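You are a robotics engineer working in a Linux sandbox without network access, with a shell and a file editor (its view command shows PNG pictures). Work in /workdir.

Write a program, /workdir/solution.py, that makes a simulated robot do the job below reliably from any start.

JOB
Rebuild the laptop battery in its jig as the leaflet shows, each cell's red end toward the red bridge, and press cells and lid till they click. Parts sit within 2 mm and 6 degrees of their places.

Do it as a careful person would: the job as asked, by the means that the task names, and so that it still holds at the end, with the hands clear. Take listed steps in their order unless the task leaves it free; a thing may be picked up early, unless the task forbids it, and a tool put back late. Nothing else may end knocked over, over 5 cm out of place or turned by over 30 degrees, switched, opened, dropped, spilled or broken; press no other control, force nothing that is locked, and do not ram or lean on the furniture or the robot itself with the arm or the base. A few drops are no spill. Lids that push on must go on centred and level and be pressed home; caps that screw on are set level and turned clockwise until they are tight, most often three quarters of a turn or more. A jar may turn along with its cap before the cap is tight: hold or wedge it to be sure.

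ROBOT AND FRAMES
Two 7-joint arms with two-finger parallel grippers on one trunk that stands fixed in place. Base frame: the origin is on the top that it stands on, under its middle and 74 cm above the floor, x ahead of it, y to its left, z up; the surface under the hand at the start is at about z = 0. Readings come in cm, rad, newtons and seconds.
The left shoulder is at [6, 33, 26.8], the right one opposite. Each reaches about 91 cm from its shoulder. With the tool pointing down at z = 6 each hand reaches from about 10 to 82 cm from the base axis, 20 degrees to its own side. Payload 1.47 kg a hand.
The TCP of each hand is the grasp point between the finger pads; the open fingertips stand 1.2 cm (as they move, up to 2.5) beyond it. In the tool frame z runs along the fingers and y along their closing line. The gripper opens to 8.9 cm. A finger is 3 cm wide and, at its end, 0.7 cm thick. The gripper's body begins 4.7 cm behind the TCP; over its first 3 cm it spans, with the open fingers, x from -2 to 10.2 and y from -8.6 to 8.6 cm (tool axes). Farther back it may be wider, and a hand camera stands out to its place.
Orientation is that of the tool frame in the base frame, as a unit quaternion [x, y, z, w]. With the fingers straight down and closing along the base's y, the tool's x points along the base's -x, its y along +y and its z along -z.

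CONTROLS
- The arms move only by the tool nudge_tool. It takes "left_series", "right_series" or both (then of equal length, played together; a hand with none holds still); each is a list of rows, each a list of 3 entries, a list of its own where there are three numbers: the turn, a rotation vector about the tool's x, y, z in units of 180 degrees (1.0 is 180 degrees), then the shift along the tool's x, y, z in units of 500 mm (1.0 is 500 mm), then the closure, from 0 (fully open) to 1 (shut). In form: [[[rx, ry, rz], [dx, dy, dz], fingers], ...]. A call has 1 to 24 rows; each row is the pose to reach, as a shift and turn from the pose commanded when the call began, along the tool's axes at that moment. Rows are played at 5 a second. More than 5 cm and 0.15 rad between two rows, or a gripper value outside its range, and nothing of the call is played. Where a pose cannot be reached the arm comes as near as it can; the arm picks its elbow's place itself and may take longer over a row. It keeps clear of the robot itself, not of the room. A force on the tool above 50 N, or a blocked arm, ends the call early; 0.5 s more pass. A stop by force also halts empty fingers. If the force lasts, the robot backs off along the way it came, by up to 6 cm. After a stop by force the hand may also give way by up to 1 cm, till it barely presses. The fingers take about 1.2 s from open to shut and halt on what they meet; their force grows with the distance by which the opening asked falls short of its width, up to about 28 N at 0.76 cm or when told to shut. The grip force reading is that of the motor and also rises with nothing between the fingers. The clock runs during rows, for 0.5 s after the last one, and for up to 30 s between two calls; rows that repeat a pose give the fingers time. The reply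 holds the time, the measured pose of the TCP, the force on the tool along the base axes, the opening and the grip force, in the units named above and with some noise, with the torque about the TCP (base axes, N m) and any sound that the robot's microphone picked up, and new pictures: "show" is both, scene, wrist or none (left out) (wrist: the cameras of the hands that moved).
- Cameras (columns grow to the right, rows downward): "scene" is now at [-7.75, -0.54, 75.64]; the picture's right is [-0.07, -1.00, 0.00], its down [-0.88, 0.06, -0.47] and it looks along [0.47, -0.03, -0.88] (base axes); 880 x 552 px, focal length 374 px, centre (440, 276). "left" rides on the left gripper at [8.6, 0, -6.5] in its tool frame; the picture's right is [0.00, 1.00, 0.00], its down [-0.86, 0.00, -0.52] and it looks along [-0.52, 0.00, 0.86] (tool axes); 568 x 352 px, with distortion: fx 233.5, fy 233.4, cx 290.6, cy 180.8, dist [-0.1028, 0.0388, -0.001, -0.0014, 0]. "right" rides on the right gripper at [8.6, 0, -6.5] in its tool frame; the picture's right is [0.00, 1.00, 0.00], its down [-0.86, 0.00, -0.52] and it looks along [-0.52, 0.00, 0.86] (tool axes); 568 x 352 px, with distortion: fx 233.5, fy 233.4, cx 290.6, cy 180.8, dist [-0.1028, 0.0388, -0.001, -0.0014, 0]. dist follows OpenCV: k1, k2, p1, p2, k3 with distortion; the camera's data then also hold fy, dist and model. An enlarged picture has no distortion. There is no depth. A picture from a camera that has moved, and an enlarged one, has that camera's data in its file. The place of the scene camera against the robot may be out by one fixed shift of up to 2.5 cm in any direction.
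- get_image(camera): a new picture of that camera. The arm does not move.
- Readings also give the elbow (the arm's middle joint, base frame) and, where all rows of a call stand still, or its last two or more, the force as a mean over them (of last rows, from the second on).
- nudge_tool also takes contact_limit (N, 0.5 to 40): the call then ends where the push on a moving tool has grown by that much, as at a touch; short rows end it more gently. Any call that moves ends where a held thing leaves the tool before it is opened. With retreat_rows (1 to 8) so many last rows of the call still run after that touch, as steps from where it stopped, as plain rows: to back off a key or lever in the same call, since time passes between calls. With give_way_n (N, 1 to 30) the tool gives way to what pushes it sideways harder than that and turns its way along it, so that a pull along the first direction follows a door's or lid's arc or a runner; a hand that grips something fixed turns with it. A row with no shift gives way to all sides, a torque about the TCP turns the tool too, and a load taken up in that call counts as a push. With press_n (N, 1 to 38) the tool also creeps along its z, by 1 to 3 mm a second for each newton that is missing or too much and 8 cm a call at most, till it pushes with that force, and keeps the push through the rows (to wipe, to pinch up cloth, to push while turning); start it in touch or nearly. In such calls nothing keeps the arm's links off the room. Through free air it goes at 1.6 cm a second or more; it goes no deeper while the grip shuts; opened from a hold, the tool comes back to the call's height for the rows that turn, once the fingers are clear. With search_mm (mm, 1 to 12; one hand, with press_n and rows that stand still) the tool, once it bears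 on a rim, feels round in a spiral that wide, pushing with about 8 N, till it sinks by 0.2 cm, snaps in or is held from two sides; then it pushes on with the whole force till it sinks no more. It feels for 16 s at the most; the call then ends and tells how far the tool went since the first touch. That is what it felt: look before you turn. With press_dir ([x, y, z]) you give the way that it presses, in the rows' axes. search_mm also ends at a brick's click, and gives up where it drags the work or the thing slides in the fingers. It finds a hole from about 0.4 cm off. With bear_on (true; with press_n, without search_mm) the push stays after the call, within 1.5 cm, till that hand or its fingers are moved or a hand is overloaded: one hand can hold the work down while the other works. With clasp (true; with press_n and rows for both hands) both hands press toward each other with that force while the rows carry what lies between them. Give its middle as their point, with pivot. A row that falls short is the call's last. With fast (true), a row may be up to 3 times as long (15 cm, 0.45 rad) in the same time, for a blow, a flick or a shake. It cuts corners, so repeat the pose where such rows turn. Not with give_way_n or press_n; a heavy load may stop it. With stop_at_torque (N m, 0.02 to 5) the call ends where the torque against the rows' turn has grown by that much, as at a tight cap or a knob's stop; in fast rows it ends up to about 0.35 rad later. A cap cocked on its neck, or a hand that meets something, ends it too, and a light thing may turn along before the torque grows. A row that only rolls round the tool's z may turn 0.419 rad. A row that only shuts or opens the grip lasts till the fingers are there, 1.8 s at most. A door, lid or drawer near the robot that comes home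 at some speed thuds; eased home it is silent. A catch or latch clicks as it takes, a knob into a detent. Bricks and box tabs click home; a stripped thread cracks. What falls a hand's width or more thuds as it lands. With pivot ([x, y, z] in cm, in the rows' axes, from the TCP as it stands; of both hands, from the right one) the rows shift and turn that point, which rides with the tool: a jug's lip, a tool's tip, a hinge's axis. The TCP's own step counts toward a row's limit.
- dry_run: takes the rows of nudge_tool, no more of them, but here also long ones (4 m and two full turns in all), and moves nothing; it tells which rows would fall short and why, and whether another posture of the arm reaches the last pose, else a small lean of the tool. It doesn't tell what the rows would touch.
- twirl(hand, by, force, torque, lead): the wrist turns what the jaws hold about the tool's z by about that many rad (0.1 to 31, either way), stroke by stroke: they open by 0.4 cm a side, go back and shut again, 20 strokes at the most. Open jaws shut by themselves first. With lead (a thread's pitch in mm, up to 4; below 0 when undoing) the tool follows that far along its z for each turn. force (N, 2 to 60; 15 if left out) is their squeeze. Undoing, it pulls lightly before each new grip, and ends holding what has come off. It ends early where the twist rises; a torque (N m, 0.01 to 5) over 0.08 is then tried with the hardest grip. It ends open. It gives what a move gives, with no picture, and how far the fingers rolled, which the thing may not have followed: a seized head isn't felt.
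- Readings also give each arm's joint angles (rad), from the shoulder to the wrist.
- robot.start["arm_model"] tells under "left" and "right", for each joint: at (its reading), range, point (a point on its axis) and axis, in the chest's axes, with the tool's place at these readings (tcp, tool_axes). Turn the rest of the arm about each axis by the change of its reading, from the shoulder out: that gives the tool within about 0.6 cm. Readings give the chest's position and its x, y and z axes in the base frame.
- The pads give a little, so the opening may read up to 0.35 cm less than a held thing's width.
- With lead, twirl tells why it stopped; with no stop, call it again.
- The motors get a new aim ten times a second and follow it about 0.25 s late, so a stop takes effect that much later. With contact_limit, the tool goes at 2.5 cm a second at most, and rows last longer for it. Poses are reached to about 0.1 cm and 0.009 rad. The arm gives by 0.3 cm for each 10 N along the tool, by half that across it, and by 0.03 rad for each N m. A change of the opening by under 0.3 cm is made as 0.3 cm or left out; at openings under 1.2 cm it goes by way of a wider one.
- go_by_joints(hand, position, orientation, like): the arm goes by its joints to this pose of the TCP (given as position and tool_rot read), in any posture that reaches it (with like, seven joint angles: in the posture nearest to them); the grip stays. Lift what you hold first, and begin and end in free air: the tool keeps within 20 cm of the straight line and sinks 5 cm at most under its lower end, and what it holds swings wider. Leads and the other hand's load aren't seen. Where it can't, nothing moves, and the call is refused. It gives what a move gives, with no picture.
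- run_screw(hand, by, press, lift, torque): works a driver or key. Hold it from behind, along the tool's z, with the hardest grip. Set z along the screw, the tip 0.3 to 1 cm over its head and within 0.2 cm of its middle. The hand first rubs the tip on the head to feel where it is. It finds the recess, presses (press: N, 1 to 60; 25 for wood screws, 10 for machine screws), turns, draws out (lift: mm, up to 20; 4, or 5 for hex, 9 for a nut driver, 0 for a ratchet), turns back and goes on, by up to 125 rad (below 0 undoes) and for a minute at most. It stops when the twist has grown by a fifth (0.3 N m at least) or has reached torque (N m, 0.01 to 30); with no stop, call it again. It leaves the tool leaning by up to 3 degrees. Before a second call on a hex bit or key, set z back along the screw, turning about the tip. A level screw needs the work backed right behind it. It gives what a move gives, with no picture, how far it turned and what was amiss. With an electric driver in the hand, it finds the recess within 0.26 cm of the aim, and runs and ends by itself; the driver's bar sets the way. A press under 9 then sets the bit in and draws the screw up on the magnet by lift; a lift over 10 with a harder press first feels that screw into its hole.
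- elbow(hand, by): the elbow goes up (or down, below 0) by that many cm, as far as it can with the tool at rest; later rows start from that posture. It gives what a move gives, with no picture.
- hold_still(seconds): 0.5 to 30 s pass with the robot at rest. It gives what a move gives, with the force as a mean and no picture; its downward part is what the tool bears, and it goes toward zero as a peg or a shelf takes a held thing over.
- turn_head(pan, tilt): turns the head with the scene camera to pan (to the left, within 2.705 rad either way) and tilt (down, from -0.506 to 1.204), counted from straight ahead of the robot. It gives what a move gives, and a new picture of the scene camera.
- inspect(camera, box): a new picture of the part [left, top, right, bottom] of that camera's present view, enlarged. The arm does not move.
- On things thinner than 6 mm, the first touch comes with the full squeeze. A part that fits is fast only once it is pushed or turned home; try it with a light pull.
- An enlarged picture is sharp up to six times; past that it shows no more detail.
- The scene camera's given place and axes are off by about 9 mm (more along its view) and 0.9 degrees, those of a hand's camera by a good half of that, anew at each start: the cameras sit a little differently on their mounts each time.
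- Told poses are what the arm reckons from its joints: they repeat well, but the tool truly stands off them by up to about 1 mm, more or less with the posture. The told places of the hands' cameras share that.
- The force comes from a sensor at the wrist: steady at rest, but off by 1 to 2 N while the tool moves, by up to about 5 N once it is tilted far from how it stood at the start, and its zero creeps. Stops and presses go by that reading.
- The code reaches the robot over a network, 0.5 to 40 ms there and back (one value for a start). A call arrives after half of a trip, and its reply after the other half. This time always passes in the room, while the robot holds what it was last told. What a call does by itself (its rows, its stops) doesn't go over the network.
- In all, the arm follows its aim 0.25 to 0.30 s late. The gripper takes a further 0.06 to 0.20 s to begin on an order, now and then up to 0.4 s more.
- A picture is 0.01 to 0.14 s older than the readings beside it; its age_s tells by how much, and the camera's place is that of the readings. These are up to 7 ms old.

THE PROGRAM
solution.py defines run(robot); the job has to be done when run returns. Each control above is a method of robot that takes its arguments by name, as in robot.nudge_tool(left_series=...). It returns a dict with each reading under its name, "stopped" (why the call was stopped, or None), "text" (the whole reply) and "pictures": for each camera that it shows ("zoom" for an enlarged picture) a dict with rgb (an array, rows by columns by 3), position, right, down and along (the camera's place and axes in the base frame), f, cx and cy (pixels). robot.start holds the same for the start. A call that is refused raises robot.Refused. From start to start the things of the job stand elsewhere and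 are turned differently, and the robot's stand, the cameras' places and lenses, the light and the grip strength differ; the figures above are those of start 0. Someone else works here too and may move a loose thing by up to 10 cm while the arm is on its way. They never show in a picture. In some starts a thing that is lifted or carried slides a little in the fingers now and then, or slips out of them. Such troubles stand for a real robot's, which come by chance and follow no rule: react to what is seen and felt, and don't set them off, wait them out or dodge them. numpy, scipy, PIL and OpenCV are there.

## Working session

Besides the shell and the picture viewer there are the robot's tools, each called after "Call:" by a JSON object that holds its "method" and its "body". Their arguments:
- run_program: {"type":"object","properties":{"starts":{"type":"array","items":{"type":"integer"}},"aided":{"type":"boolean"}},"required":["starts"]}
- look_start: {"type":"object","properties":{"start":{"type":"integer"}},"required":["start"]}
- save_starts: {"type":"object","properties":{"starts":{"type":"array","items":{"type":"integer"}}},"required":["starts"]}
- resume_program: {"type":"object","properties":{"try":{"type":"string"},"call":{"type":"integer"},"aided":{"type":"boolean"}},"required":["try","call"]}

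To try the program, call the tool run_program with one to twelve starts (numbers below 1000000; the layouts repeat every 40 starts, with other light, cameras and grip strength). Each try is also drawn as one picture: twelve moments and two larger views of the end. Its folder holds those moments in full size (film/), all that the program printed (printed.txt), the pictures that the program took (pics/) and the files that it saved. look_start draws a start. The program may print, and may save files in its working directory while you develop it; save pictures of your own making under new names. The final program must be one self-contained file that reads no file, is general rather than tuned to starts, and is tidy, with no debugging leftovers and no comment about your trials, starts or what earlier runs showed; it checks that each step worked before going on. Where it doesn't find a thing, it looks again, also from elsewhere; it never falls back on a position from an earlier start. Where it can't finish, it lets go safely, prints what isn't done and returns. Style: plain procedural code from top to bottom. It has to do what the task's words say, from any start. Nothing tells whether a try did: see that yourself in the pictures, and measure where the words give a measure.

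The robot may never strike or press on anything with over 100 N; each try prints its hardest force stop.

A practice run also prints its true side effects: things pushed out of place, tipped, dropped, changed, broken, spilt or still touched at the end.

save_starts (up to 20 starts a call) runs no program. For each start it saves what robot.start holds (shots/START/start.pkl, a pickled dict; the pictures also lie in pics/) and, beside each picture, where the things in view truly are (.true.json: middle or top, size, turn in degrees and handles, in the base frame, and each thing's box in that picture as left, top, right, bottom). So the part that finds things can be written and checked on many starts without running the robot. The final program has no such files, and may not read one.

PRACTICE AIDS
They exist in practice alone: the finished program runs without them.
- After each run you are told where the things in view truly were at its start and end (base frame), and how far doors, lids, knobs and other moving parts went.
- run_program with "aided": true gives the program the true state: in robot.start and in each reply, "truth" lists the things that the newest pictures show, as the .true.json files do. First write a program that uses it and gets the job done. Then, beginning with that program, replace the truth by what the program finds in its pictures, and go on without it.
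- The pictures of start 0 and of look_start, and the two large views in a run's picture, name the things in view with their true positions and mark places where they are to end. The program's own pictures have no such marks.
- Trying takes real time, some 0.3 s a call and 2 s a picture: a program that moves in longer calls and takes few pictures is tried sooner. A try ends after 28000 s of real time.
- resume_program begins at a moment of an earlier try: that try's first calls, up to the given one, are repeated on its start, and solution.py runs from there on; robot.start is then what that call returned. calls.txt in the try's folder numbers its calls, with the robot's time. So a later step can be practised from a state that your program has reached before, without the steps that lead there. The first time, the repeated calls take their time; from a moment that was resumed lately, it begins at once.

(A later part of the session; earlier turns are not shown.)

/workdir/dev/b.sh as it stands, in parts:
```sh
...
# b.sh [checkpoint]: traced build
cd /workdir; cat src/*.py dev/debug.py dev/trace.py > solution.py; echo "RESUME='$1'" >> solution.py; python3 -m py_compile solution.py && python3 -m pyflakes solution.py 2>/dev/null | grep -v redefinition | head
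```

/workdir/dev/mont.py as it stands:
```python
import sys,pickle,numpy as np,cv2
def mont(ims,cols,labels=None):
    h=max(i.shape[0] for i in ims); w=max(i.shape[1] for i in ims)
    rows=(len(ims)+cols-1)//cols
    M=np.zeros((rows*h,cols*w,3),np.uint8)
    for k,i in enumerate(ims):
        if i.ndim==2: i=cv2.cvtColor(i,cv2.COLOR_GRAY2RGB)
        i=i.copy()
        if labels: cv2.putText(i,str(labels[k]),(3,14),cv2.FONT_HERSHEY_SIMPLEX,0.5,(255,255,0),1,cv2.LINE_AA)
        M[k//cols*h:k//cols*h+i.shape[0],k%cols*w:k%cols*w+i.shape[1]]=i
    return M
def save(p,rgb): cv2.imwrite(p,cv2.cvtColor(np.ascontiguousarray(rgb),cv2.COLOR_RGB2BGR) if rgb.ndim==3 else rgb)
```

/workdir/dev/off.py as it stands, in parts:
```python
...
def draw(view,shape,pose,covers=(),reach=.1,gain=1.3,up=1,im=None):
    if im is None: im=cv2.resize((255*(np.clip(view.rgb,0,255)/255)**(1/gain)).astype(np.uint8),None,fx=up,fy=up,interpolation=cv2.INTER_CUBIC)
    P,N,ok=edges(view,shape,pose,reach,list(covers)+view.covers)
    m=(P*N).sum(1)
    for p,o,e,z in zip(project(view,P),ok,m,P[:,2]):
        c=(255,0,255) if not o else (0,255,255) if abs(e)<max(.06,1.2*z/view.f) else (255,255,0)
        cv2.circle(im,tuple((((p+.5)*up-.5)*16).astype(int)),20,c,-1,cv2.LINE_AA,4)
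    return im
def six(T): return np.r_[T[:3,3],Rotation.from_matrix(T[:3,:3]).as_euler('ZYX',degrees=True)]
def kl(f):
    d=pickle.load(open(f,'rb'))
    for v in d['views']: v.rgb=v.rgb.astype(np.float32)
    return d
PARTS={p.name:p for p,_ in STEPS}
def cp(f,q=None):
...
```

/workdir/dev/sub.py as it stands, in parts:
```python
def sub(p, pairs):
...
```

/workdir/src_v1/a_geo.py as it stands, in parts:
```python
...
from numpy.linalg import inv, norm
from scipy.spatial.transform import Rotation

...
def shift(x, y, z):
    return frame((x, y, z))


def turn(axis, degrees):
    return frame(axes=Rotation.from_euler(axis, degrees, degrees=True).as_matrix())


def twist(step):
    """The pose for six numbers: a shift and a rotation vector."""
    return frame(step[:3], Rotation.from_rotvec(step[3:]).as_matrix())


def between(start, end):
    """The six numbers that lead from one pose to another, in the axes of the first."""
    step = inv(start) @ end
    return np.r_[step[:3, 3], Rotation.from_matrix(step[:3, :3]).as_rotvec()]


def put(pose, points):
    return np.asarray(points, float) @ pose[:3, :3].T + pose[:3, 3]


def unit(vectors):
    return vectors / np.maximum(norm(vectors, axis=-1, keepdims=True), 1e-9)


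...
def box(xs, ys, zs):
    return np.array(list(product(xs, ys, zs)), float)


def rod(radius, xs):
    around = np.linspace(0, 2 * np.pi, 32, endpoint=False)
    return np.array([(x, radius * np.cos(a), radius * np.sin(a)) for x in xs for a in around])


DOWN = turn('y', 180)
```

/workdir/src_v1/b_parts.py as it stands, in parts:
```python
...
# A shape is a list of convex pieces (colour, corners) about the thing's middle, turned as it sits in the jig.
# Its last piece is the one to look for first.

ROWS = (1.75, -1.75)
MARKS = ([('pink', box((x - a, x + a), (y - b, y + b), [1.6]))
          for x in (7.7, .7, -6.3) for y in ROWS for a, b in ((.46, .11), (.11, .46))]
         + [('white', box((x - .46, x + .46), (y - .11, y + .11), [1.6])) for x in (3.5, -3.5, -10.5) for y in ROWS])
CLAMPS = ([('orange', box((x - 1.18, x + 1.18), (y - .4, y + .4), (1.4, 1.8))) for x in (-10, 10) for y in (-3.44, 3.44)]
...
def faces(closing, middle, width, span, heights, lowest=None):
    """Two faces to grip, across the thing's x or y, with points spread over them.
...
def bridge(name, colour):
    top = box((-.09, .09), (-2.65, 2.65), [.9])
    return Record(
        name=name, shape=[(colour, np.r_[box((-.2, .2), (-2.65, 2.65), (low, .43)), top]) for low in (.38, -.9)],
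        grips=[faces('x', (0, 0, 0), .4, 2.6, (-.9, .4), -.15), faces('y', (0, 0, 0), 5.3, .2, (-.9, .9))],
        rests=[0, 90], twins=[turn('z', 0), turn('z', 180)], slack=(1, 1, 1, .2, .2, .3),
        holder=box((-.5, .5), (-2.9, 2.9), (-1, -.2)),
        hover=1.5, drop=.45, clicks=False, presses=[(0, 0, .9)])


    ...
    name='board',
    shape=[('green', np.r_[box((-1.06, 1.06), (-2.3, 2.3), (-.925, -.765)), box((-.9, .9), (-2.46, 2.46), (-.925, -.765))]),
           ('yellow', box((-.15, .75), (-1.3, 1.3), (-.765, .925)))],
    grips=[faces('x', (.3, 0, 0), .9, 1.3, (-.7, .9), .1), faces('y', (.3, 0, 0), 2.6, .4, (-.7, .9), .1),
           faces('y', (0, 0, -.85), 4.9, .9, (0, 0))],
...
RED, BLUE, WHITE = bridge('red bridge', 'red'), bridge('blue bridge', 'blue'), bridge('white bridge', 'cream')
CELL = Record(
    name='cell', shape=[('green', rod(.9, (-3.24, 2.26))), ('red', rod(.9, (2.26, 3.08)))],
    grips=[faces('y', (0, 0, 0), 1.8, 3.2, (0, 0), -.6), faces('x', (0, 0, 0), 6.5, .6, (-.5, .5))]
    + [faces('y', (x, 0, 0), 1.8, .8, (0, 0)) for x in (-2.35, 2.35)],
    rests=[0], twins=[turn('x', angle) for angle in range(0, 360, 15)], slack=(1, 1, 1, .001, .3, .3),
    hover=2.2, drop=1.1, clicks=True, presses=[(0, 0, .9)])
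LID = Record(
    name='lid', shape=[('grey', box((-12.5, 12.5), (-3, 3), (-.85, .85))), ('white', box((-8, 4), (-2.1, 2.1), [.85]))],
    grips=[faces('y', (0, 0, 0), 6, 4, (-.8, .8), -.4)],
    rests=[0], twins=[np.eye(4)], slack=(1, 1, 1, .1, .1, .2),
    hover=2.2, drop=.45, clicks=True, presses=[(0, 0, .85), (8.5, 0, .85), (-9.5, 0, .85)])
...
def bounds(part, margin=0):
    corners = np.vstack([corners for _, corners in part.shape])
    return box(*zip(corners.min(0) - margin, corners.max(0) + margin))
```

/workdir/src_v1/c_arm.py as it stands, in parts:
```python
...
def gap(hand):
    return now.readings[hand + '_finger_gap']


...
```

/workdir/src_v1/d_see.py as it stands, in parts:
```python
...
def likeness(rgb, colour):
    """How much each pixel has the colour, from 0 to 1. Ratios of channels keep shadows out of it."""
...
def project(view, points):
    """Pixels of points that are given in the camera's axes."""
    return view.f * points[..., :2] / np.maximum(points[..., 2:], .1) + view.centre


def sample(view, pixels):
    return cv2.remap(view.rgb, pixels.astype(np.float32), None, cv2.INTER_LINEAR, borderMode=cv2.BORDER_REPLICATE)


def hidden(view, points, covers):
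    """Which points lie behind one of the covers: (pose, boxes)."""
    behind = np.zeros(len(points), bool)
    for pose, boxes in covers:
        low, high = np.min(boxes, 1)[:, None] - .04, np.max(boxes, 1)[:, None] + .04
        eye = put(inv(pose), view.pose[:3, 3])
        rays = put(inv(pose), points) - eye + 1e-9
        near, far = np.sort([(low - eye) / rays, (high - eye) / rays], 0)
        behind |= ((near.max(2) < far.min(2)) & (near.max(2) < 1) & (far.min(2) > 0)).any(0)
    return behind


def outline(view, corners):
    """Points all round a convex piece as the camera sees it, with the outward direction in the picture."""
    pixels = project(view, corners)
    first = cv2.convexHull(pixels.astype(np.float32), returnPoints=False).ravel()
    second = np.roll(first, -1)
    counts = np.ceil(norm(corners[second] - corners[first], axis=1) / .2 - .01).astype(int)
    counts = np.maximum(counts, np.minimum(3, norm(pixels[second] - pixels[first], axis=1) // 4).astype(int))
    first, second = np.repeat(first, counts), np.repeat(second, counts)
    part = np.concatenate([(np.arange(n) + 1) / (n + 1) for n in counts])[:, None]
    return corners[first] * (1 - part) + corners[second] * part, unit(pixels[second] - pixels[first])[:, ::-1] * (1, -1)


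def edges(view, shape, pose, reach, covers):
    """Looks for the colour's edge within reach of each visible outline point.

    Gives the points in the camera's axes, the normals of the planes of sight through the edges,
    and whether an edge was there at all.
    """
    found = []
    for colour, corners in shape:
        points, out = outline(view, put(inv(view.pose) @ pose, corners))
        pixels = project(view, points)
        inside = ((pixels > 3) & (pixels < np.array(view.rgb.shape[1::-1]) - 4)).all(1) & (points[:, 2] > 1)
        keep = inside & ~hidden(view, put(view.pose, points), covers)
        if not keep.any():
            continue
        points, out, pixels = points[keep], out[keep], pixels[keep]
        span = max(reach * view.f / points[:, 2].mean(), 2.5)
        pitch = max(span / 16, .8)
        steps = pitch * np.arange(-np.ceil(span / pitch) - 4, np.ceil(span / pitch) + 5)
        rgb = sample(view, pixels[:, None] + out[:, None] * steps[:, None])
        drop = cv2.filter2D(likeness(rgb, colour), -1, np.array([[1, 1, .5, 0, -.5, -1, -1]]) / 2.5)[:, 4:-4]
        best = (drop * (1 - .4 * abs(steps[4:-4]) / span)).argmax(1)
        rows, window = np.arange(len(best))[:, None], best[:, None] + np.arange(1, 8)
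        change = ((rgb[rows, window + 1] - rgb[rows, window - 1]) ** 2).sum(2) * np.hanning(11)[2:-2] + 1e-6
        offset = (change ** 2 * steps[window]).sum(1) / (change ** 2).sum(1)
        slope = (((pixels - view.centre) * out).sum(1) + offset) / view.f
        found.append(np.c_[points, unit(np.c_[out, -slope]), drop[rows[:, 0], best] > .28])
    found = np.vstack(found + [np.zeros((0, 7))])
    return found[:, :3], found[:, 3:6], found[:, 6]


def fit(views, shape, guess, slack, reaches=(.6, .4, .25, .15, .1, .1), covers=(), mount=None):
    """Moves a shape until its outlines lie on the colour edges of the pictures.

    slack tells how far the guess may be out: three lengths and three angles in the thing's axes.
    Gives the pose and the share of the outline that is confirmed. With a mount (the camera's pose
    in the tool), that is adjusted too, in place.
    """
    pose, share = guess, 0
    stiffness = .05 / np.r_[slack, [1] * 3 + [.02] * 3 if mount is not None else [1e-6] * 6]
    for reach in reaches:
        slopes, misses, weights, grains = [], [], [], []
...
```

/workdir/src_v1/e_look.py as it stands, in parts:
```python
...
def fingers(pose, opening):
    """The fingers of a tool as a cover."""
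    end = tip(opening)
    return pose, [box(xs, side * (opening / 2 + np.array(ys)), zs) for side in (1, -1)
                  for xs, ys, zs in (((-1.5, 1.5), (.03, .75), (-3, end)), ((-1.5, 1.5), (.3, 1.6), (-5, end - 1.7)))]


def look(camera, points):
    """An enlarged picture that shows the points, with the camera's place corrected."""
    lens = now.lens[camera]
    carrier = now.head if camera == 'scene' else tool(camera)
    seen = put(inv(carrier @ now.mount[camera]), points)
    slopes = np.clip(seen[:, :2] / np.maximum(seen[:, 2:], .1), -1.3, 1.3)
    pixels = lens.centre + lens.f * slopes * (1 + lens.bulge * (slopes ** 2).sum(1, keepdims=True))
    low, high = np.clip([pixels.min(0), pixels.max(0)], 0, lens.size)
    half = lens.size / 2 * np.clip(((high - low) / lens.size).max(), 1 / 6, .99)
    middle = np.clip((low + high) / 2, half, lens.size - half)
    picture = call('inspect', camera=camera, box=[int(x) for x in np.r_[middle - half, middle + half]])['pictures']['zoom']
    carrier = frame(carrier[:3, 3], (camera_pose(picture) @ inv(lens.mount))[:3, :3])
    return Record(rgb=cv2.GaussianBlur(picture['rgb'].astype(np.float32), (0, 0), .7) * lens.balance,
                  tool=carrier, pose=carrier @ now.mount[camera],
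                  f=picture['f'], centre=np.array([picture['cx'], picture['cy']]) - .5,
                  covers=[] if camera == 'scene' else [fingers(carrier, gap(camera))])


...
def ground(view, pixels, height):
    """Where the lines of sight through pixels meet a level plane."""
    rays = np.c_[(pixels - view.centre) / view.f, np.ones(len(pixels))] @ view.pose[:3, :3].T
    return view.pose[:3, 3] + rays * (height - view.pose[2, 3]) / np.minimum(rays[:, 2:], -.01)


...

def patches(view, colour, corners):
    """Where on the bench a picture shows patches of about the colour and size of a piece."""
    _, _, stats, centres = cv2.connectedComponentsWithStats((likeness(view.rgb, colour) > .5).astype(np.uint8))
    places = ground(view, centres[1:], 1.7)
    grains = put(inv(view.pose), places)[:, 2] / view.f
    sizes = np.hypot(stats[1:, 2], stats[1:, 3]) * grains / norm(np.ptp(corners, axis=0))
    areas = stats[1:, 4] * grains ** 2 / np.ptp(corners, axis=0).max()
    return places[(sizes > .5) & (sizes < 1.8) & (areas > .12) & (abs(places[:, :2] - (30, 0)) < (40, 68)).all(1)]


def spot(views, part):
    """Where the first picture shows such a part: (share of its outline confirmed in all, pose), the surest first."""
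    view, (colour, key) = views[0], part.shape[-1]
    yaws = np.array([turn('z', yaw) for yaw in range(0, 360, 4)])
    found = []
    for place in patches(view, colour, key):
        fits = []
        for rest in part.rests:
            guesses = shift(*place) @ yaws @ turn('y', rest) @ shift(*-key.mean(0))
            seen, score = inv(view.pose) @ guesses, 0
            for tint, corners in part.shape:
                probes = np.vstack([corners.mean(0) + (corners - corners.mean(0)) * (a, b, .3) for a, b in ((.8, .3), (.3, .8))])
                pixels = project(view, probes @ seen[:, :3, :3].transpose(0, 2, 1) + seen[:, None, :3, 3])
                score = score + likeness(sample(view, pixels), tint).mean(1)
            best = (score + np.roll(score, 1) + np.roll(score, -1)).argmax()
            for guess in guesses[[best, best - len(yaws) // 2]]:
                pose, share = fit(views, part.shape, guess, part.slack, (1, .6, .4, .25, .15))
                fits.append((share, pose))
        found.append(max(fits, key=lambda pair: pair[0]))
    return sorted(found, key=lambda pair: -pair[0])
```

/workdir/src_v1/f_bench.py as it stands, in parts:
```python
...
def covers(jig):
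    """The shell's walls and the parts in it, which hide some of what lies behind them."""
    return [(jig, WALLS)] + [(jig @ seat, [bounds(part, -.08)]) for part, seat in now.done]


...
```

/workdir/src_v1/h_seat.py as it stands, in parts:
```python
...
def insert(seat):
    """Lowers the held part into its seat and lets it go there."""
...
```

```bash
cd /workdir && cat > dev/t16.py <<'E'
exec(open('/workdir/dev/off.py').read())
ims=[]
for s in (14,15,20,9):
  for f in sorted(glob.glob(f'runs/016_start{s}/keep_*_data.pkl')):
    d=kl(f)
    if d['part']!='lid': continue
    t=d['truth']; pose=shift(*t['centre'])@turn('z',t['yaw']); print(t)
    for v in d['views'][:2]:
        ims.append(cv2.resize(draw(v,LID.shape,pose,reach=.15),(568,352)))
save('view/a.png',mont(ims,2))
E
python3 dev/t16.py
```

```text
{'name': 'battery lid', 'centre': [36.2, -35.6, 1.5], 'size': [25.0, 6.0, 1.7], 'yaw': -1.0, 'tilt': 0, 'foot_top_z': [0.6, 2.3]}
{'name': 'battery lid', 'centre': [35.8, -36.7, 1.5], 'size': [25.0, 6.0, 1.7], 'yaw': 0.0, 'tilt': 0, 'foot_top_z': [0.6, 2.3]}
{'name': 'battery lid', 'centre': [36.3, -30.9, 1.5], 'size': [25.0, 6.0, 1.7], 'yaw': 2.0, 'tilt': 0, 'foot_top_z': [0.6, 2.3]}
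{'name': 'battery lid', 'centre': [31.6, -30.8, 1.5], 'size': [25.0, 6.0, 1.7], 'yaw': 0.0, 'tilt': 0, 'foot_top_z': [0.6, 2.3]}
```

View /workdir/view/a.png

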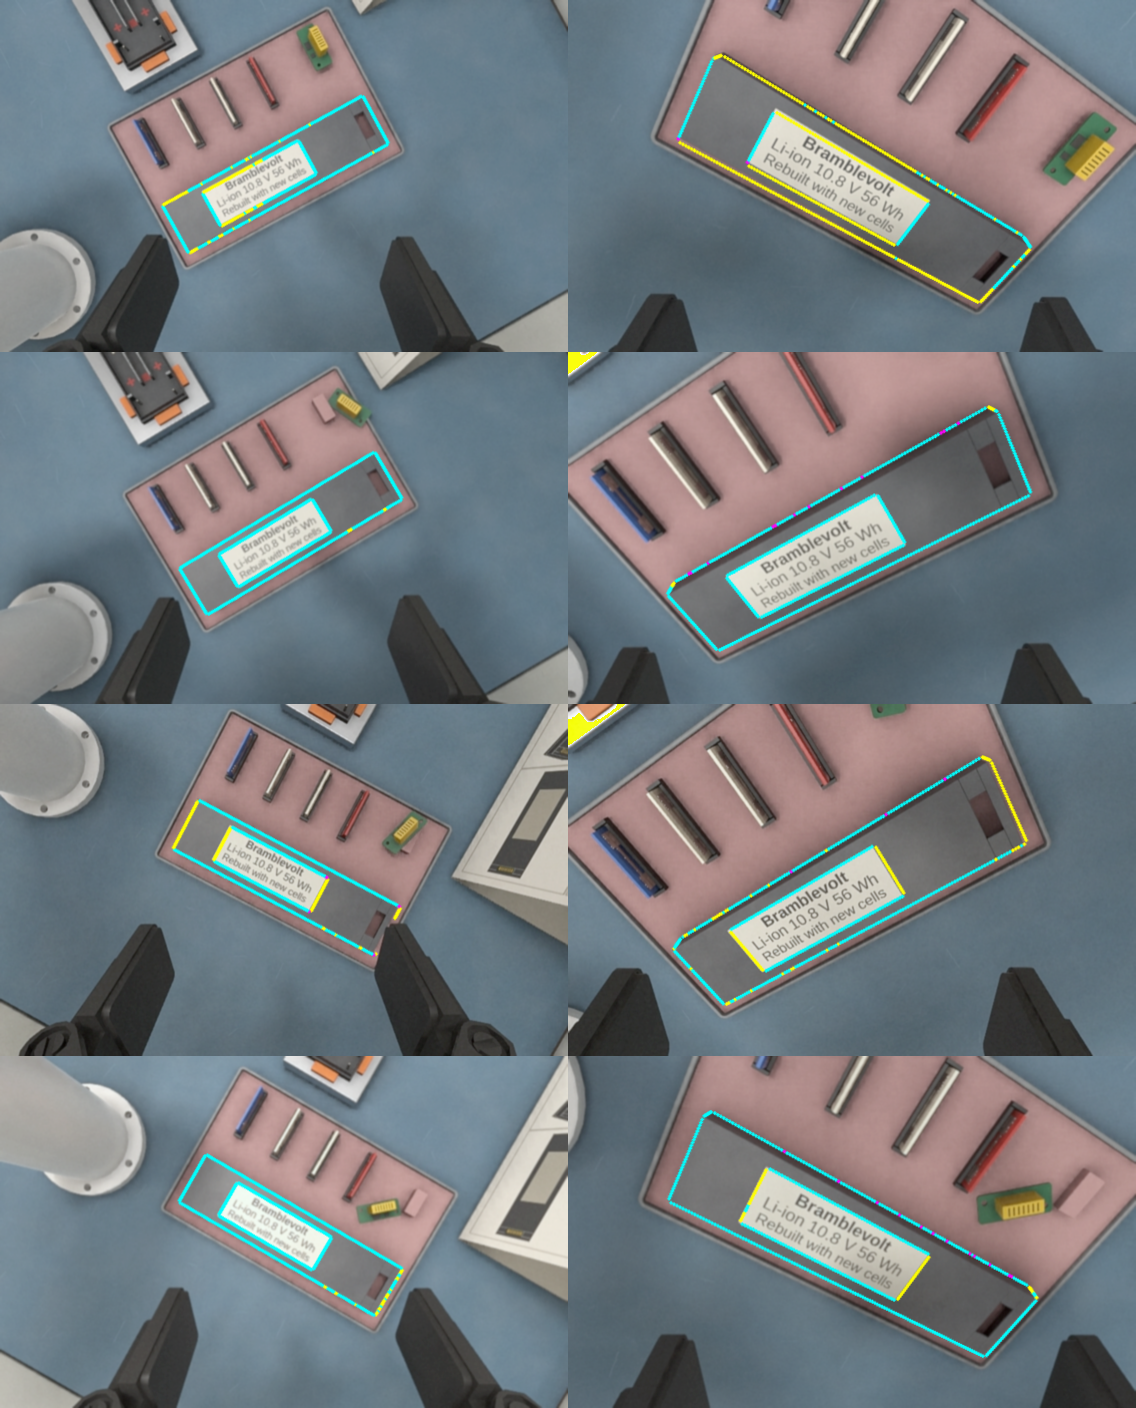

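```bash
cd /workdir && grep -n -i "hand over" -B12 runs/01[345]*/printed.txt | grep -E "hand over|found|refine|STEP" | cut -c1-170
```

```text
runs/015_start2/printed.txt-7-#28 t=36 STEP 0 board
runs/015_start2/printed.txt-10-#38 t=46 refine [ 0.15 -0.05  0.02  0.29 -1.78  2.04] [0.77, 0.72]
runs/015_start2/printed.txt-11-#38 t=46 found board right [ 49.88 -27.05   1.77  60.41  84.27  84.61]
runs/015_start2/printed.txt-15-#44 t=56 refine [-0.08  0.03  0.02  0.14  2.01 -0.6 ] [0.91, 0.73, 0.78]
runs/015_start2/printed.txt:18:#49 t=66 hand over
runs/015_start2/printed.txt-70-#159 t=218 STEP 1 red bridge
runs/015_start2/printed.txt-73-#170 t=228 refine [ 0.57  0.08 -0.01 -0.79  9.49 13.17] [0.81, 0.87]
runs/015_start2/printed.txt-74-#170 t=228 found red bridge left [ 46.05   3.57   0.21 177.59  84.85 178.39]
runs/015_start2/printed.txt-76-#173 t=230 refine [ 0.1   0.01  0.01 -0.12 -5.95  0.15] [0.8, 0.9, 0.9]
runs/015_start2/printed.txt:79:#178 t=241 hand over
runs/015_start2/printed.txt-86-#192 t=264 STEP 1 red bridge
runs/015_start2/printed.txt-88-#198 t=271 refine [ 0.03 -0.01 -0.01  0.02  8.19  4.34] [0.81, 0.81]
runs/015_start2/printed.txt-89-#198 t=271 found red bridge left [  41.77    1.63    0.33  179.2    86.1  -179.96]
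runs/015_start2/printed.txt-91-#201 t=274 refine [ 0.01  0.01  0.   -0.   -0.39  0.06] [0.81, 0.81, 0.82]
runs/015_start2/printed.txt:94:#206 t=284 hand over
```

```bash
cd /workdir && sed -n 50,100p runs/015_start2/printed.txt | cut -c1-170; cat > dev/t17.py <<'E'
exec(open('/workdir/dev/off.py').read())
ims=[]
def crop(v,pose,part,W=376,H=260,gain=1.2):
    px=project(v,put(inv(v.pose)@pose,bounds(part,.4))); c=px.mean(0); h=max(np.ptp(px,axis=0)/(W,H))
    M=np.array([[1/h,0,W/2-c[0]/h],[0,1/h,H/2-c[1]/h]])
    return cv2.warpAffine((255*(np.clip(v.rgb,0,255)/255)**(1/gain)).astype(np.uint8),M,(W,H),flags=cv2.INTER_CUBIC)
for f in sorted(glob.glob('runs/015_start2/keep_0*_close.pkl')):
    n=int(f[-14:-10])
    if n in (173,201) or 178<n<192 or 206<n<225:
        d=kl(f); print(f,len(d['views']))
        ims+=[crop(v,d['pose'],RED) for v in d['views']]
save('view/a.png',mont(ims,3))
E
python3 dev/t17.py
```

```text
#124 t=168   held moved [ 0.   -0.01  0.    0.   -0.08  0.14] [0.84]
#129 t=172   jig [ 30.79  -5.23  -0.02 -89.96  -0.05  -0.03] [0.81, 0.8] [ 0.11  0.06  0.01  0.01  0.05 -0.24]
#129 t=172   held moved [-0.03  0.   -0.02  0.16  0.2   0.06] [0.84]
#134 t=176   jig [ 30.81  -5.23  -0.05 -90.05  -0.03   0.01] [0.85, 0.8] [ 0.1   0.09  0.05 -0.1   0.05 -0.39]
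#134 t=176   held moved [ 0.03  0.    0.02  0.08 -0.21 -0.12] [0.85]
#137 t=180 TROUBLE the red bridge does not go in
the red bridge does not go in; trying again
#137 t=180 put down
#144 t=195   let go at [ 0.06 10.72  1.3  89.84 10.8  -8.12] [0.2, -0.5, 0.8]
== checkpoint 1_146 at call 146
#146 t=198 STEP 1 red bridge
#149 t=202 spot red bridge [0.89]
#151 t=203 refine [ 0.24 -0.04 -0.03 -0.67  6.16 -7.94] [0.81, 0.9]
#151 t=203 found red bridge right [41.99 -5.37  0.22 -2.21 87.23 -1.56]
#151 t=203 hold cost 6.0 final False width 5.3 lean 3 bite [1.8  0.31] held [  0.    0.    2.1   0.  -90.    0. ]
#154 t=206 refine [-0.03 -0.02 -0.01 -0.02  1.54  0.02] [0.8, 0.9, 0.86]
#156 t=212 reach True [-0.03 -0.03 -0.    0.06 -0.08  0.06]
#159 t=218 TROUBLE the fingers missed the red bridge
the fingers missed the red bridge; trying again
== checkpoint 1_159 at call 159
#159 t=218 STEP 1 red bridge
#165 t=221 survey board: red bridge:(46,4) blue bridge:(25,-27) white bridge:(32,-28)(37,-28)(35,-27)(54,-21)(62,-54)(5,-27)(32,-17)(-2,32)(2,29) cell:(30,14)(29,29)(20,2
#168 t=226 spot red bridge [0.8]
#170 t=228 refine [ 0.57  0.08 -0.01 -0.79  9.49 13.17] [0.81, 0.87]
#170 t=228 found red bridge left [ 46.05   3.57   0.21 177.59  84.85 178.39]
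#170 t=228 hold cost 6.3 final False width 5.3 lean 5 bite [1.8  0.24] held [ -0.     0.     2.17   0.   -90.     0.  ]
#173 t=230 refine [ 0.1   0.01  0.01 -0.12 -5.95  0.15] [0.8, 0.9, 0.9]
#175 t=237 reach True [-0.03  0.03  0.01 -0.1  -0.11  0.3 ]
#176 t=238 grasp gap 5.31
#178 t=241 hand over
#185 t=250 TROUBLE the red bridge is not where it was seen
#185 t=250 refine [ 0.04  0.07 -0.08  0.63  3.26 -0.43] [0.0, 0.9]
the red bridge is not where it was seen; trying again
#185 t=250 put down
#190 t=261   let go at [ -6.87  10.94   0.23 -76.07  88.93  14.47] [0.3, 0.4, 0.2]
== checkpoint 1_192 at call 192
#192 t=264 STEP 1 red bridge
#196 t=270 spot red bridge [0.81]
#198 t=271 refine [ 0.03 -0.01 -0.01  0.02  8.19  4.34] [0.81, 0.81]
#198 t=271 found red bridge left [  41.77    1.63    0.33  179.2    86.1  -179.96]
#198 t=271 hold cost 6.1 final False width 5.3 lean 4 bite [1.8  0.27] held [ -0.     0.     2.14   0.   -90.     0.  ]
#201 t=274 refine [ 0.01  0.01  0.   -0.   -0.39  0.06] [0.81, 0.81, 0.82]
#203 t=280 reach True [ 0.03  0.05 -0.02  0.15  0.07  0.2 ]
#204 t=282 grasp gap 5.31
#206 t=284 hand over
#214 t=295 refine [ 0.11 -0.15 -0.06  0.16 -2.09 -0.02] [0.81, 0.85]
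#216 t=301 reach True [-0.    0.01  0.08  0.11  0.12 -0.18]
#217 t=302 grasp gap 0.39
#217 t=302   let go at [-5.23  2.17 18.01  0.44 60.11  0.49] [0.1, -0.1, 0.0]
#229 t=323   jig [ 30.73  -5.26  -0.04 -90.12   0.01   0.05] [0.86, 0.8] [ 0.08  0.18  0.03 -0.15 -0.09 -0.33]
#229 t=323   held moved [-0.07  0.02 -0.04  0.58  0.15 -0.11] [0.8]
runs/015_start2/keep_0173_close.pkl 3
runs/015_start2/keep_0185_close.pkl 2
runs/015_start2/keep_0201_close.pkl 3
runs/015_start2/keep_0214_close.pkl 2
```

View /workdir/view/a.png

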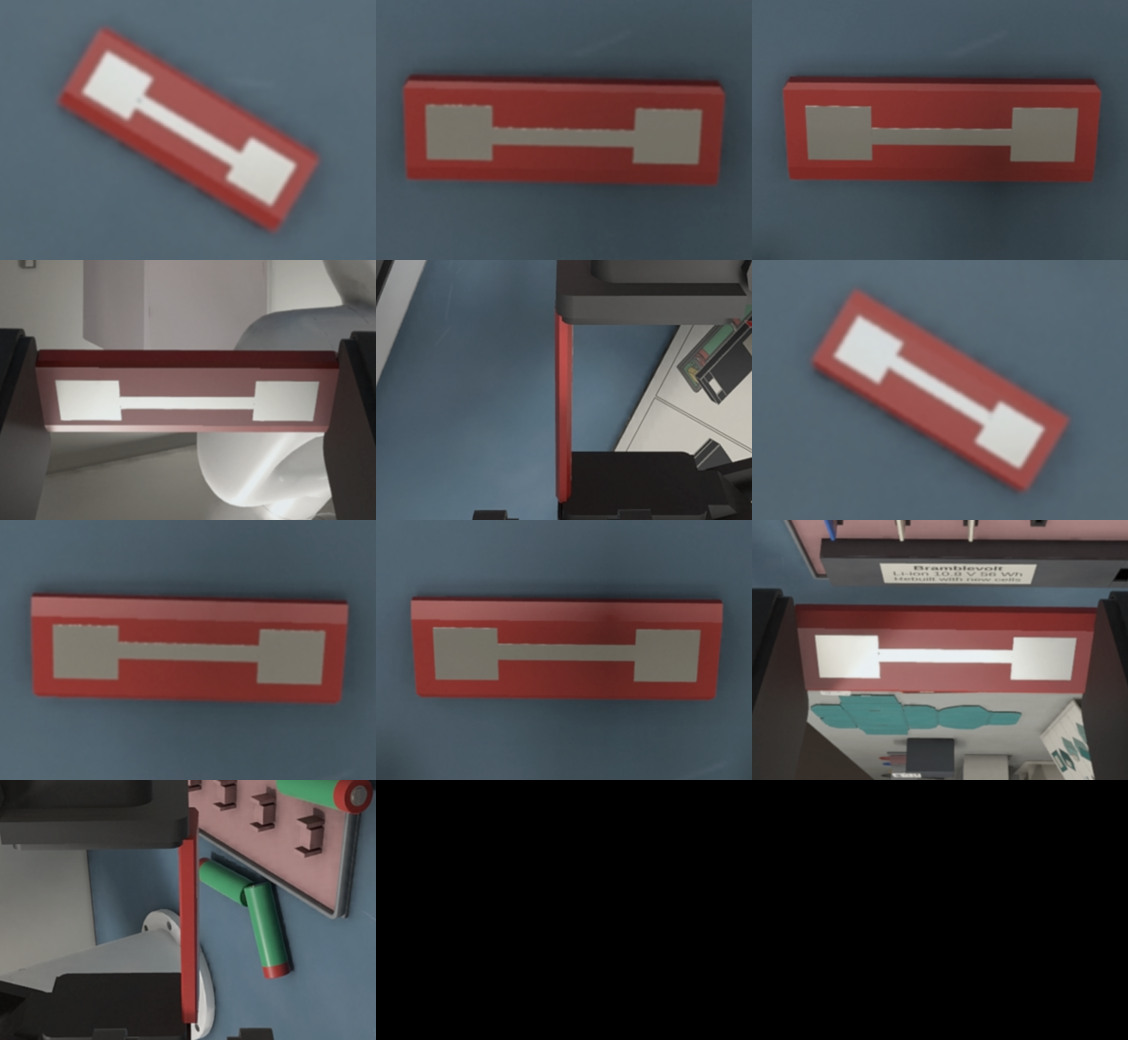

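```bash
cd /workdir && cat > /tmp/e1.py <<'E'
import sys; sys.path.insert(0,'/workdir/dev')
from sub import sub
sub('src/a_geo.py',[("from scipy.spatial.transform","from scipy.spatial import ConvexHull\nfrom scipy.spatial.transform"),
("DOWN = turn",'''def solid(corners, margin=.04):
    """A convex body as the planes that bound it."""
    return np.unique(ConvexHull(corners).equations.round(4), axis=0) - (0, 0, 0, margin)


DOWN = turn''')])
sub('src/b_parts.py',[
("# Its last piece is the one to look for first.","# Its first piece is the one to look for. A 'plain' piece has edges of no sure colour, an 'unseen' one only hides others."),
("(y - b, y + b), [1.6]))","(y - b, y + b), (1.59, 1.6)))"),("(y - .11, y + .11), [1.6]))","(y - .11, y + .11), (1.59, 1.6)))"),
(("    top = box((-.09","        grips=[faces('x', (0, 0, 0), .4"),'''    top = box((-.09, .09), (-2.65, 2.65), (.89, .9))
    pads = [box((x, 1.05 * x), (y - .55, y + .55), (-.6, .38)) for x in (-.2, .2) for y in ROWS]
    return Record(
        name=name, shape=[(colour, np.r_[box((-.2, .2), (-2.65, 2.65), (-.9, .43)), top])] + [('plain', piece) for piece in [top] + pads],
'''),
("holder=box((-.5, .5), (-2.9, 2.9), (-1, -.2)),","holder=[('unseen', box((-.55, .55), (-2.95, 2.95), (-1, -.15)))],"),
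(("    shape=[('green', np.r_[box((-1.06","    grips=[faces('x', (.3"),'''    shape=[('yellow', box((-.15, .75), (-1.3, 1.3), (-.765, .925))),
           ('green', np.r_[box((-1.06, 1.06), (-2.3, 2.3), (-.925, -.765)), box((-.9, .9), (-2.46, 2.46), (-.925, -.765))])],
'''),
("[('green', rod(.9, (-3.24, 2.26))), ('red', rod(.9, (2.26, 3.08)))]","[('red', rod(.9, (2.26, 3.08))), ('green', rod(.9, (-3.24, 2.26)))]"),
("[('grey', box((-12.5, 12.5), (-3, 3), (-.85, .85))), ('white', box((-8, 4), (-2.1, 2.1), [.85]))]","[('white', box((-8, 4), (-2.1, 2.1), (.84, .85))), ('grey', box((-12.5, 12.5), (-3, 3), (-.85, .85)))]"),
])
sub('src/d_see.py',[
(("def hidden(","def outline("),'''def hidden(view, points, covers):
    """Which points lie behind one of the covers, each a solid."""
    planes, starts = np.vstack(covers), np.cumsum([0] + [len(cover) for cover in covers[:-1]])
    near, far = planes @ view.pose[:, 3:], planes[:, :3] @ points.T + planes[:, 3:]
    crossing = near / (near - far + 1e-9)
    enter = np.maximum.reduceat(np.where(far < near, crossing, 0), starts)
    leave = np.minimum.reduceat(np.where(far < near, 1, crossing), starts)
    return (enter < np.minimum(leave, 1)).any(0)


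'''),
(("def edges(",None),'''def edges(view, shape, pose, reach, covers):
    """Looks for the colour's edge within reach of each visible outline point.

    Gives the points in the camera's axes, the normals of the planes of sight through the edges,
    and whether an edge was there at all.
    """
    shape = [(colour, corners) for colour, corners in shape if colour != 'unseen' and (colour != 'plain' or reach < .3)]
    rims = [outline(view, put(inv(view.pose) @ pose, corners)) for _, corners in shape]
    colours = np.repeat([colour for colour, _ in shape], [len(points) for points, _ in rims])
    points, out = map(np.vstack, zip(*rims))
    pixels = project(view, points)
    keep = ((pixels > 3) & (pixels < np.array(view.rgb.shape[1::-1]) - 4)).all(1) & (points[:, 2] > 1)
    keep &= ~hidden(view, put(view.pose, points), covers + view.covers)
    if not keep.any():
        return points[keep], points[keep], keep[keep]
    points, out, pixels, colours = points[keep], out[keep], pixels[keep], colours[keep]
    span = max(reach * view.f / points[:, 2].mean(), 2.5)
    pitch = max(span / 16, .8)
    steps = pitch * np.arange(-np.ceil(span / pitch) - 4, np.ceil(span / pitch) + 5)
    rgb = sample(view, pixels[:, None] + out[:, None] * steps[:, None])
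    slope = np.array([[1, 1, .5, 0, -.5, -1, -1]]) / 2.5
    drop = 1.5 * norm(cv2.filter2D(np.log(rgb + 6), -1, slope), axis=2)
    for colour in set(colours) - {'plain'}:
        drop[colours == colour] = cv2.filter2D(likeness(rgb[colours == colour], colour), -1, slope)
    best = 4 + (drop * (1 - np.where(colours == 'plain', .8, .4)[:, None] * abs(steps) / span))[:, 4:-4].argmax(1)
    rows, window = np.arange(len(best))[:, None], best[:, None] + np.arange(-3, 4)
    change = ((rgb[rows, window + 1] - rgb[rows, window - 1]) ** 2).sum(2) * np.hanning(11)[2:-2] + 1e-6
    offset = (change ** 2 * steps[window]).sum(1) / (change ** 2).sum(1)
    aside = (((pixels - view.centre) * out).sum(1) + offset) / view.f
    return points, unit(np.c_[out, -aside]), drop[rows[:, 0], best] > .28


def fit(views, shape, guess, slack, reaches=(.6, .4, .25, .15, .1, .1), covers=(), mount=None):
    """Moves a shape until its outlines lie on the colour edges of the pictures.

    slack tells how far the guess may be out: three lengths and three angles in the thing's axes.
    Gives the pose and the share of the outline that is confirmed, in which a thing's ends count as
    much as its sides. With a mount (the camera's pose in the tool), that is adjusted too, in place.
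    """
    pose, share = guess, 0
    stiffness = .05 / np.r_[slack, [1] * 3 + [.02] * 3 if mount is not None else [1e-6] * 6]
    pieces = [solid(corners, -.03) for _, corners in shape]
    for reach in reaches:
        slopes, misses, weights, grains = [], [], [], []
        in_the_way = [piece @ inv(pose) for piece in pieces] + list(covers)
        for view in views:
            points, normals, there = edges(view, shape, pose, reach, in_the_way)
            to_thing = inv(pose) @ view.pose
            turned = normals @ to_thing[:3, :3].T
            slopes.append(np.c_[turned, np.cross(put(to_thing, points), turned), -normals, -np.cross(points, normals)])
            misses.append((points * normals).sum(1))
            grains.append(points[:, 2] / view.f)
            weights.append(there)
        slopes, misses, weights, grains = map(np.concatenate, (slopes, misses, weights, grains))
        if weights.sum() < 8:
            return guess, 0
        step, strayed = np.zeros(12), np.r_[between(guess, pose), np.zeros(6)]
        for scale in (1, .5, .25, .15):
            trust = weights / (1 + ((misses + slopes @ step) / np.maximum(scale * reach, grains / 2)) ** 2) ** 2
            step = -np.linalg.solve(slopes.T * trust @ slopes + np.diag(stiffness ** 2),
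                                    slopes.T * trust @ misses + stiffness ** 2 * strayed)
        pose = pose @ twist(step[:6])
        confirmed = weights & (abs(misses + slopes @ step) < np.maximum(.06, 1.2 * grains))
        bearing = slopes[:, :3] ** 2 + .01
        share = np.mean(confirmed @ bearing / bearing.sum(0))
        if mount is not None:
            mount[:] = mount @ twist(step[6:])
            for view in views:
                view.pose = view.tool @ mount
    return pose, share
''')])
sub('src/e_look.py',[
(("    return pose, [box(xs, side","def look("),'''    return [solid(put(pose, box(xs, side * (opening / 2 + np.array(ys)), zs))) for side in (1, -1)
            for xs, ys, zs in (((-1.5, 1.5), (.03, .75), (-3, end)), ((-1.5, 1.5), (.3, 1.6), (-5, end - 1.7)))]


'''),
("else [fingers(carrier, gap(camera))])","else fingers(carrier, gap(camera)))"),
(("def patches(",None),'''def patches(view, colour, corners):
    """Where on the bench a picture shows patches of about the colour and size of a piece."""
    shown, found = likeness(view.rgb, colour), []
    for least in (.85, .5):
        _, _, stats, centres = cv2.connectedComponentsWithStats((shown > least).astype(np.uint8))
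        places = ground(view, centres[1:], 1.7)
        grains = put(inv(view.pose), places)[:, 2] / view.f
        sizes = np.hypot(stats[1:, 2], stats[1:, 3]) * grains / norm(np.ptp(corners, axis=0))
        areas = stats[1:, 4] * grains ** 2 / np.ptp(corners, axis=0).max()
        likely = (sizes > .5) & (sizes < 1.8) & (areas > .12) & (abs(places[:, :2] - (30, 0)) < (40, 68)).all(1)
        found += [place for place in places[likely] if all(norm(place - other) > .5 for other in found)]
    return found


def loose_shape(part, pose):
    """A bridge that stands upright has its foot in a holder."""
    return part.shape + (getattr(part, 'holder', []) if pose[2, 2] > .8 else [])


def match(views, part, place):
    """Tries all the ways that a part may lie where the first picture shows a patch of it. Gives the best and its share."""
    view, fits = views[0], []
    yaws = np.array([turn('z', yaw) for yaw in range(0, 360, 4)])
    for rest in part.rests:
        guesses = shift(*place) @ yaws @ turn('y', rest) @ shift(*-part.shape[0][1].mean(0))
        seen, score = inv(view.pose) @ guesses, 0
        for colour, corners in part.shape:
            if colour != 'plain':
                probes = np.vstack([corners.mean(0) + (corners - corners.mean(0)) * (a, b, .3) for a, b in ((.8, .3), (.3, .8))])
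                pixels = project(view, probes @ seen[:, :3, :3].transpose(0, 2, 1) + seen[:, None, :3, 3])
                score = score + likeness(sample(view, pixels), colour).mean(1)
        best = (score + np.roll(score, 1) + np.roll(score, -1)).argmax()
        for guess in guesses[[best, best - len(yaws) // 2]]:
            fits.append(fit(views, loose_shape(part, guess), guess, part.slack, (1, 1, .6, .4, .25, .15, .1)))
    return max(fits, key=lambda pair: pair[1])


def spot(view, part):
    """Where a picture shows such a part: its pose, its share and the place of its patch, the surest first."""
    found = [(*match([view], part, place), place) for place in patches(view, *part.shape[0])]
    return sorted(found, key=lambda sighting: -sighting[1])


def confirms(view, part, pose):
    return fit([view], loose_shape(part, pose), pose, [.03] * 3 + [.005] * 3, [.15])[1] > .4

''')])
sub('dev/off.py',[("    P,N,ok=edges(view,shape,pose,reach,list(covers)+view.covers)","    P,N,ok=edges(view,shape,pose,reach,list(covers)+[solid(c,-.03)@inv(pose) for _,c in shape])"),
("    for v in d['views']: v.rgb=v.rgb.astype(np.float32)","    for v in d['views']:\n        v.rgb=v.rgb.astype(np.float32)\n        if v.covers and isinstance(v.covers[0],tuple): v.covers=[solid(put(p,b)) for p,bs in v.covers for b in bs]")])
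sub('dev/debug.py',[("    P,N,ok=edges(view,shape,pose,reach,list(covers)+view.covers)","    P,N,ok=edges(view,shape,pose,reach,list(covers)+[solid(c,-.03)@inv(pose) for _,c in shape])")])
E
python3 /tmp/e1.py
cat >> dev/off.py <<'E'
def crop(v,pose,part,W=376,H=260,gain=1.2,shape=None,covers=(),margin=.4):
    px=project(v,put(inv(v.pose)@pose,bounds(part,margin))); c=px.mean(0); h=max(np.ptp(px,axis=0)/(W,H))
    M=np.array([[1/h,0,W/2-c[0]/h],[0,1/h,H/2-c[1]/h]])
    im=cv2.warpAffine((255*(np.clip(v.rgb,0,255)/255)**(1/gain)).astype(np.uint8),M,(W,H),flags=cv2.INTER_CUBIC)
    if shape:
        P,N,ok=edges(v,shape,pose,.1,list(covers)+[solid(k,-.03)@inv(pose) for _,k in shape]); m=(P*N).sum(1)
        for p,o,e,z in zip(project(v,P),ok,m,P[:,2]):
            col=(255,0,255) if not o else (0,255,255) if abs(e)<max(.06,1.2*z/v.f) else (255,255,0)
            cv2.circle(im,tuple((M@np.r_[p,1]*16).astype(int)),24,col,-1,cv2.LINE_AA,4)
    return im
E
cat > dev/t15.py <<'E'
exec(open('/workdir/dev/off.py').read())
only=sys.argv[1] if len(sys.argv)>1 else ''
if len(sys.argv)>2: exec(sys.argv[2])
ims=[]
for name in PARTS:
  if only not in name: continue
  part=PARTS[name]
  for f in sorted(glob.glob('runs/016_start*/keep_*_data.pkl')):
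    d=kl(f)
    if d['part']!=name: continue
    t=d['truth']; c=np.array(t['centre']); V=d['views']; t0=time.time()
    r=[x for x in spot(V[0],part) if norm(x[0][:2,3]-c[:2])<5 and x[1]>.3]
    if not r: print(f[9:27],name,'NONE'); continue
    p,s,place=min(r,key=lambda x:norm(x[0][:2,3]-c[:2])-5*x[1])
    out=f'{f[14:16]:2} {name[:5]:5} z{c[2]:.1f} {s:.2f}'
    p,_=match(V[:2],part,place); p,_=fit(V,loose_shape(part,p),p,part.slack)
    e=six(p); yaw=(e[3]-t['yaw']+90)%180-90
    tilt=(e[4],) if part is CELL else e[4:]
    sh=[fit([v],loose_shape(part,p),p,[.03]*3+[.005]*3,[.15])[1] for v in V]
    print(out+' | '+' '.join(f'{x:5.2f}' for x in e[:3]-c)+f' {yaw:4.1f} '+' '.join(f'{x:4.0f}' for x in tilt)+' '+','.join(f'{100*x:.0f}' for x in sh),f'{time.time()-t0:.1f}s',flush=True)
    ims+=[crop(v,p,part,shape=loose_shape(part,p)) for v in V]
save('view/a.png',mont(ims[:15],3))
E
python3 dev/t15.py 2>&1 | cut -c1-150
```

```text
14 board z2.6 0.90 | -0.06  0.01 -0.14 -0.4   -0    0 90,86,90 0.7s
15 board z1.8 0.87 | -0.06 -0.05 -0.04 -0.5    7    3 87,92,82 0.8s
20 board z2.3 0.87 | -0.16 -0.01 -0.05 -0.3  -27    9 87,100,98 0.8s
31 board z2.6 0.99 |  0.05  0.02 -0.14 -0.6   -0    0 98,86,100 0.6s
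35 board z2.2 0.94 | -0.01  0.05  0.00  0.6   18   -0 96,100,96 0.6s
5/ board z1.6 0.87 |  0.03  0.05 -0.19  0.0    0    0 90,77,88 0.6s
8/ board z2.2 0.99 | -0.05  0.06 -0.02  0.1   26   -8 100,100,98 0.7s
9/ board z1.6 0.99 | -0.06  0.01 -0.08 -0.4    0   -0 99,87,84 0.6s
14 red b z1.6 0.91 | -0.09  0.06 -0.16 -0.4    2 -180 89,90,63 0.2s
15 red b z1.6 0.91 | -0.08 -0.03  0.20 -0.1   11    0 92,77,66 0.2s
20 red b z1.6 0.91 | -0.11 -0.09 -0.13 -0.2    3  180 89,87,66 0.2s
31 red b z1.6 0.82 | -0.03 -0.08  0.01 -1.8   11   -5 71,65,79 0.2s
35 red b z1.6 0.96 | -0.08  0.05  0.13 -0.1    7    1 80,80,68 0.2s
5/ red b z1.6 0.92 |  0.01  0.06  0.10 -0.4    6    0 74,86,62 0.2s
8/ red b z1.6 0.95 |  0.03  0.05 -0.16  0.0    2 -180 61,88,75 0.2s
9/ red b z1.6 0.95 | -0.11  0.04  0.02  0.0   -3    0 94,84,80 0.2s
35 blue  z1.6 0.96 |  0.01 -0.06  0.08  0.3   -4   -0 95,96,65 0.2s
9/ blue  z1.6 0.93 |  0.03 -0.09  0.02  0.0   -4   -0 90,96,81 0.2s
14 white z1.6 0.79 | -0.09  0.03  0.05 -0.4    2    0 83,99,59 0.3s
15 white z1.6 0.81 | -0.04 -0.01  0.00 -0.1   -2    0 80,96,59 0.3s
20 white z1.6 0.90 | -0.05 -0.02 -0.03 -0.1    1   -0 90,95,68 0.3s
31 white z1.6 0.82 | -0.06  0.01 -0.02 -0.6    1    0 81,77,59 0.3s
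35 white z1.6 0.77 | -0.06 -0.04 -0.03  0.2    1    0 78,98,63 0.3s
5/ white z1.6 0.94 |  0.03  0.03  0.02 -0.3    0    0 78,94,64 0.3s
8/ white z1.6 0.82 | -0.04  0.03 -0.09  0.0    1    0 81,96,56 0.3s
9/ white z1.6 0.97 |  0.02 -0.07  0.02  0.0    3   -0 97,99,70 0.3s
14 cell  z1.8 0.95 |  0.01  0.07 -0.12 -0.1    5 96,94,96 0.2s
14 cell  z1.5 0.98 | -0.01  0.08 -0.08  0.2    0 98,98,81 0.3s
15 cell  z0.9 0.80 | -0.02 -0.03  0.00  0.1    0 77,97,86 0.2s
20 cell  z0.9 0.99 |  0.00 -0.05  0.01 -0.2   -0 98,98,86 0.1s
20 cell  z1.8 0.98 | -0.08 -0.01  0.01  0.5    6 97,98,94 0.2s
31 cell  z0.9 0.98 | -0.02  0.10 -0.02 -0.0    0 98,98,82 0.1s
35 cell  z0.9 0.98 | -0.07  0.00 -0.04 -0.5   -0 98,97,90 0.1s
5/ cell  z1.5 0.98 |  0.06  0.03 -0.06  0.4    0 98,96,98 0.2s
5/ cell  z0.9 0.98 |  0.00 -0.04 -0.05  0.1   -0 98,97,96 0.2s
5/ cell  z1.5 0.98 |  0.07 -0.00  0.03 -0.2    1 97,80,80 0.1s
8/ cell  z1.5 0.97 |  0.01 -0.07 -0.05  0.1    0 96,94,84 0.2s
8/ cell  z2.5 0.98 | -0.02  0.02 -0.06 -0.2    0 98,97,97 0.2s
8/ cell  z1.5 0.98 |  0.09  0.01 -0.04 -0.5   -0 98,99,98 0.2s
9/ cell  z0.9 1.00 |  0.05  0.09 -0.07 -0.1    0 98,98,85 0.1s
9/ cell  z1.5 0.92 | -0.01  0.05 -0.03 -0.8   -1 93,94,97 0.2s
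14 lid   z1.5 0.99 | -0.02  0.10 -0.15 -0.4    0   -0 99,98,99 0.4s
15 lid   z1.5 1.00 | -0.02 -0.04 -0.07  0.0   -0    0 100,99,99 0.5s
20 lid   z1.5 0.99 | -0.20  0.02 -0.10 -0.1    0   -0 97,98,99 0.6s
31 lid   z1.5 0.63 |  0.03 -0.07 -0.10 -0.6    0   -0 99,99,99 0.4s
35 lid   z1.5 1.00 |  0.02  0.00 -0.09  0.2    0   -0 100,97,99 0.6s
5/ lid   z1.5 0.98 |  0.01 -0.02 -0.07  0.1    0    0 99,92,91 0.6s
8/ lid   z1.5 0.99 |  0.03  0.02 -0.09  0.1   -0    0 100,98,98 0.4s
9/ lid   z1.5 0.99 | -0.07 -0.04 -0.10 -0.0    0    0 96,98,99 0.5s
```

```bash
cd /workdir && python3 dev/t15.py red >/dev/null
```

```text
(no output)
```

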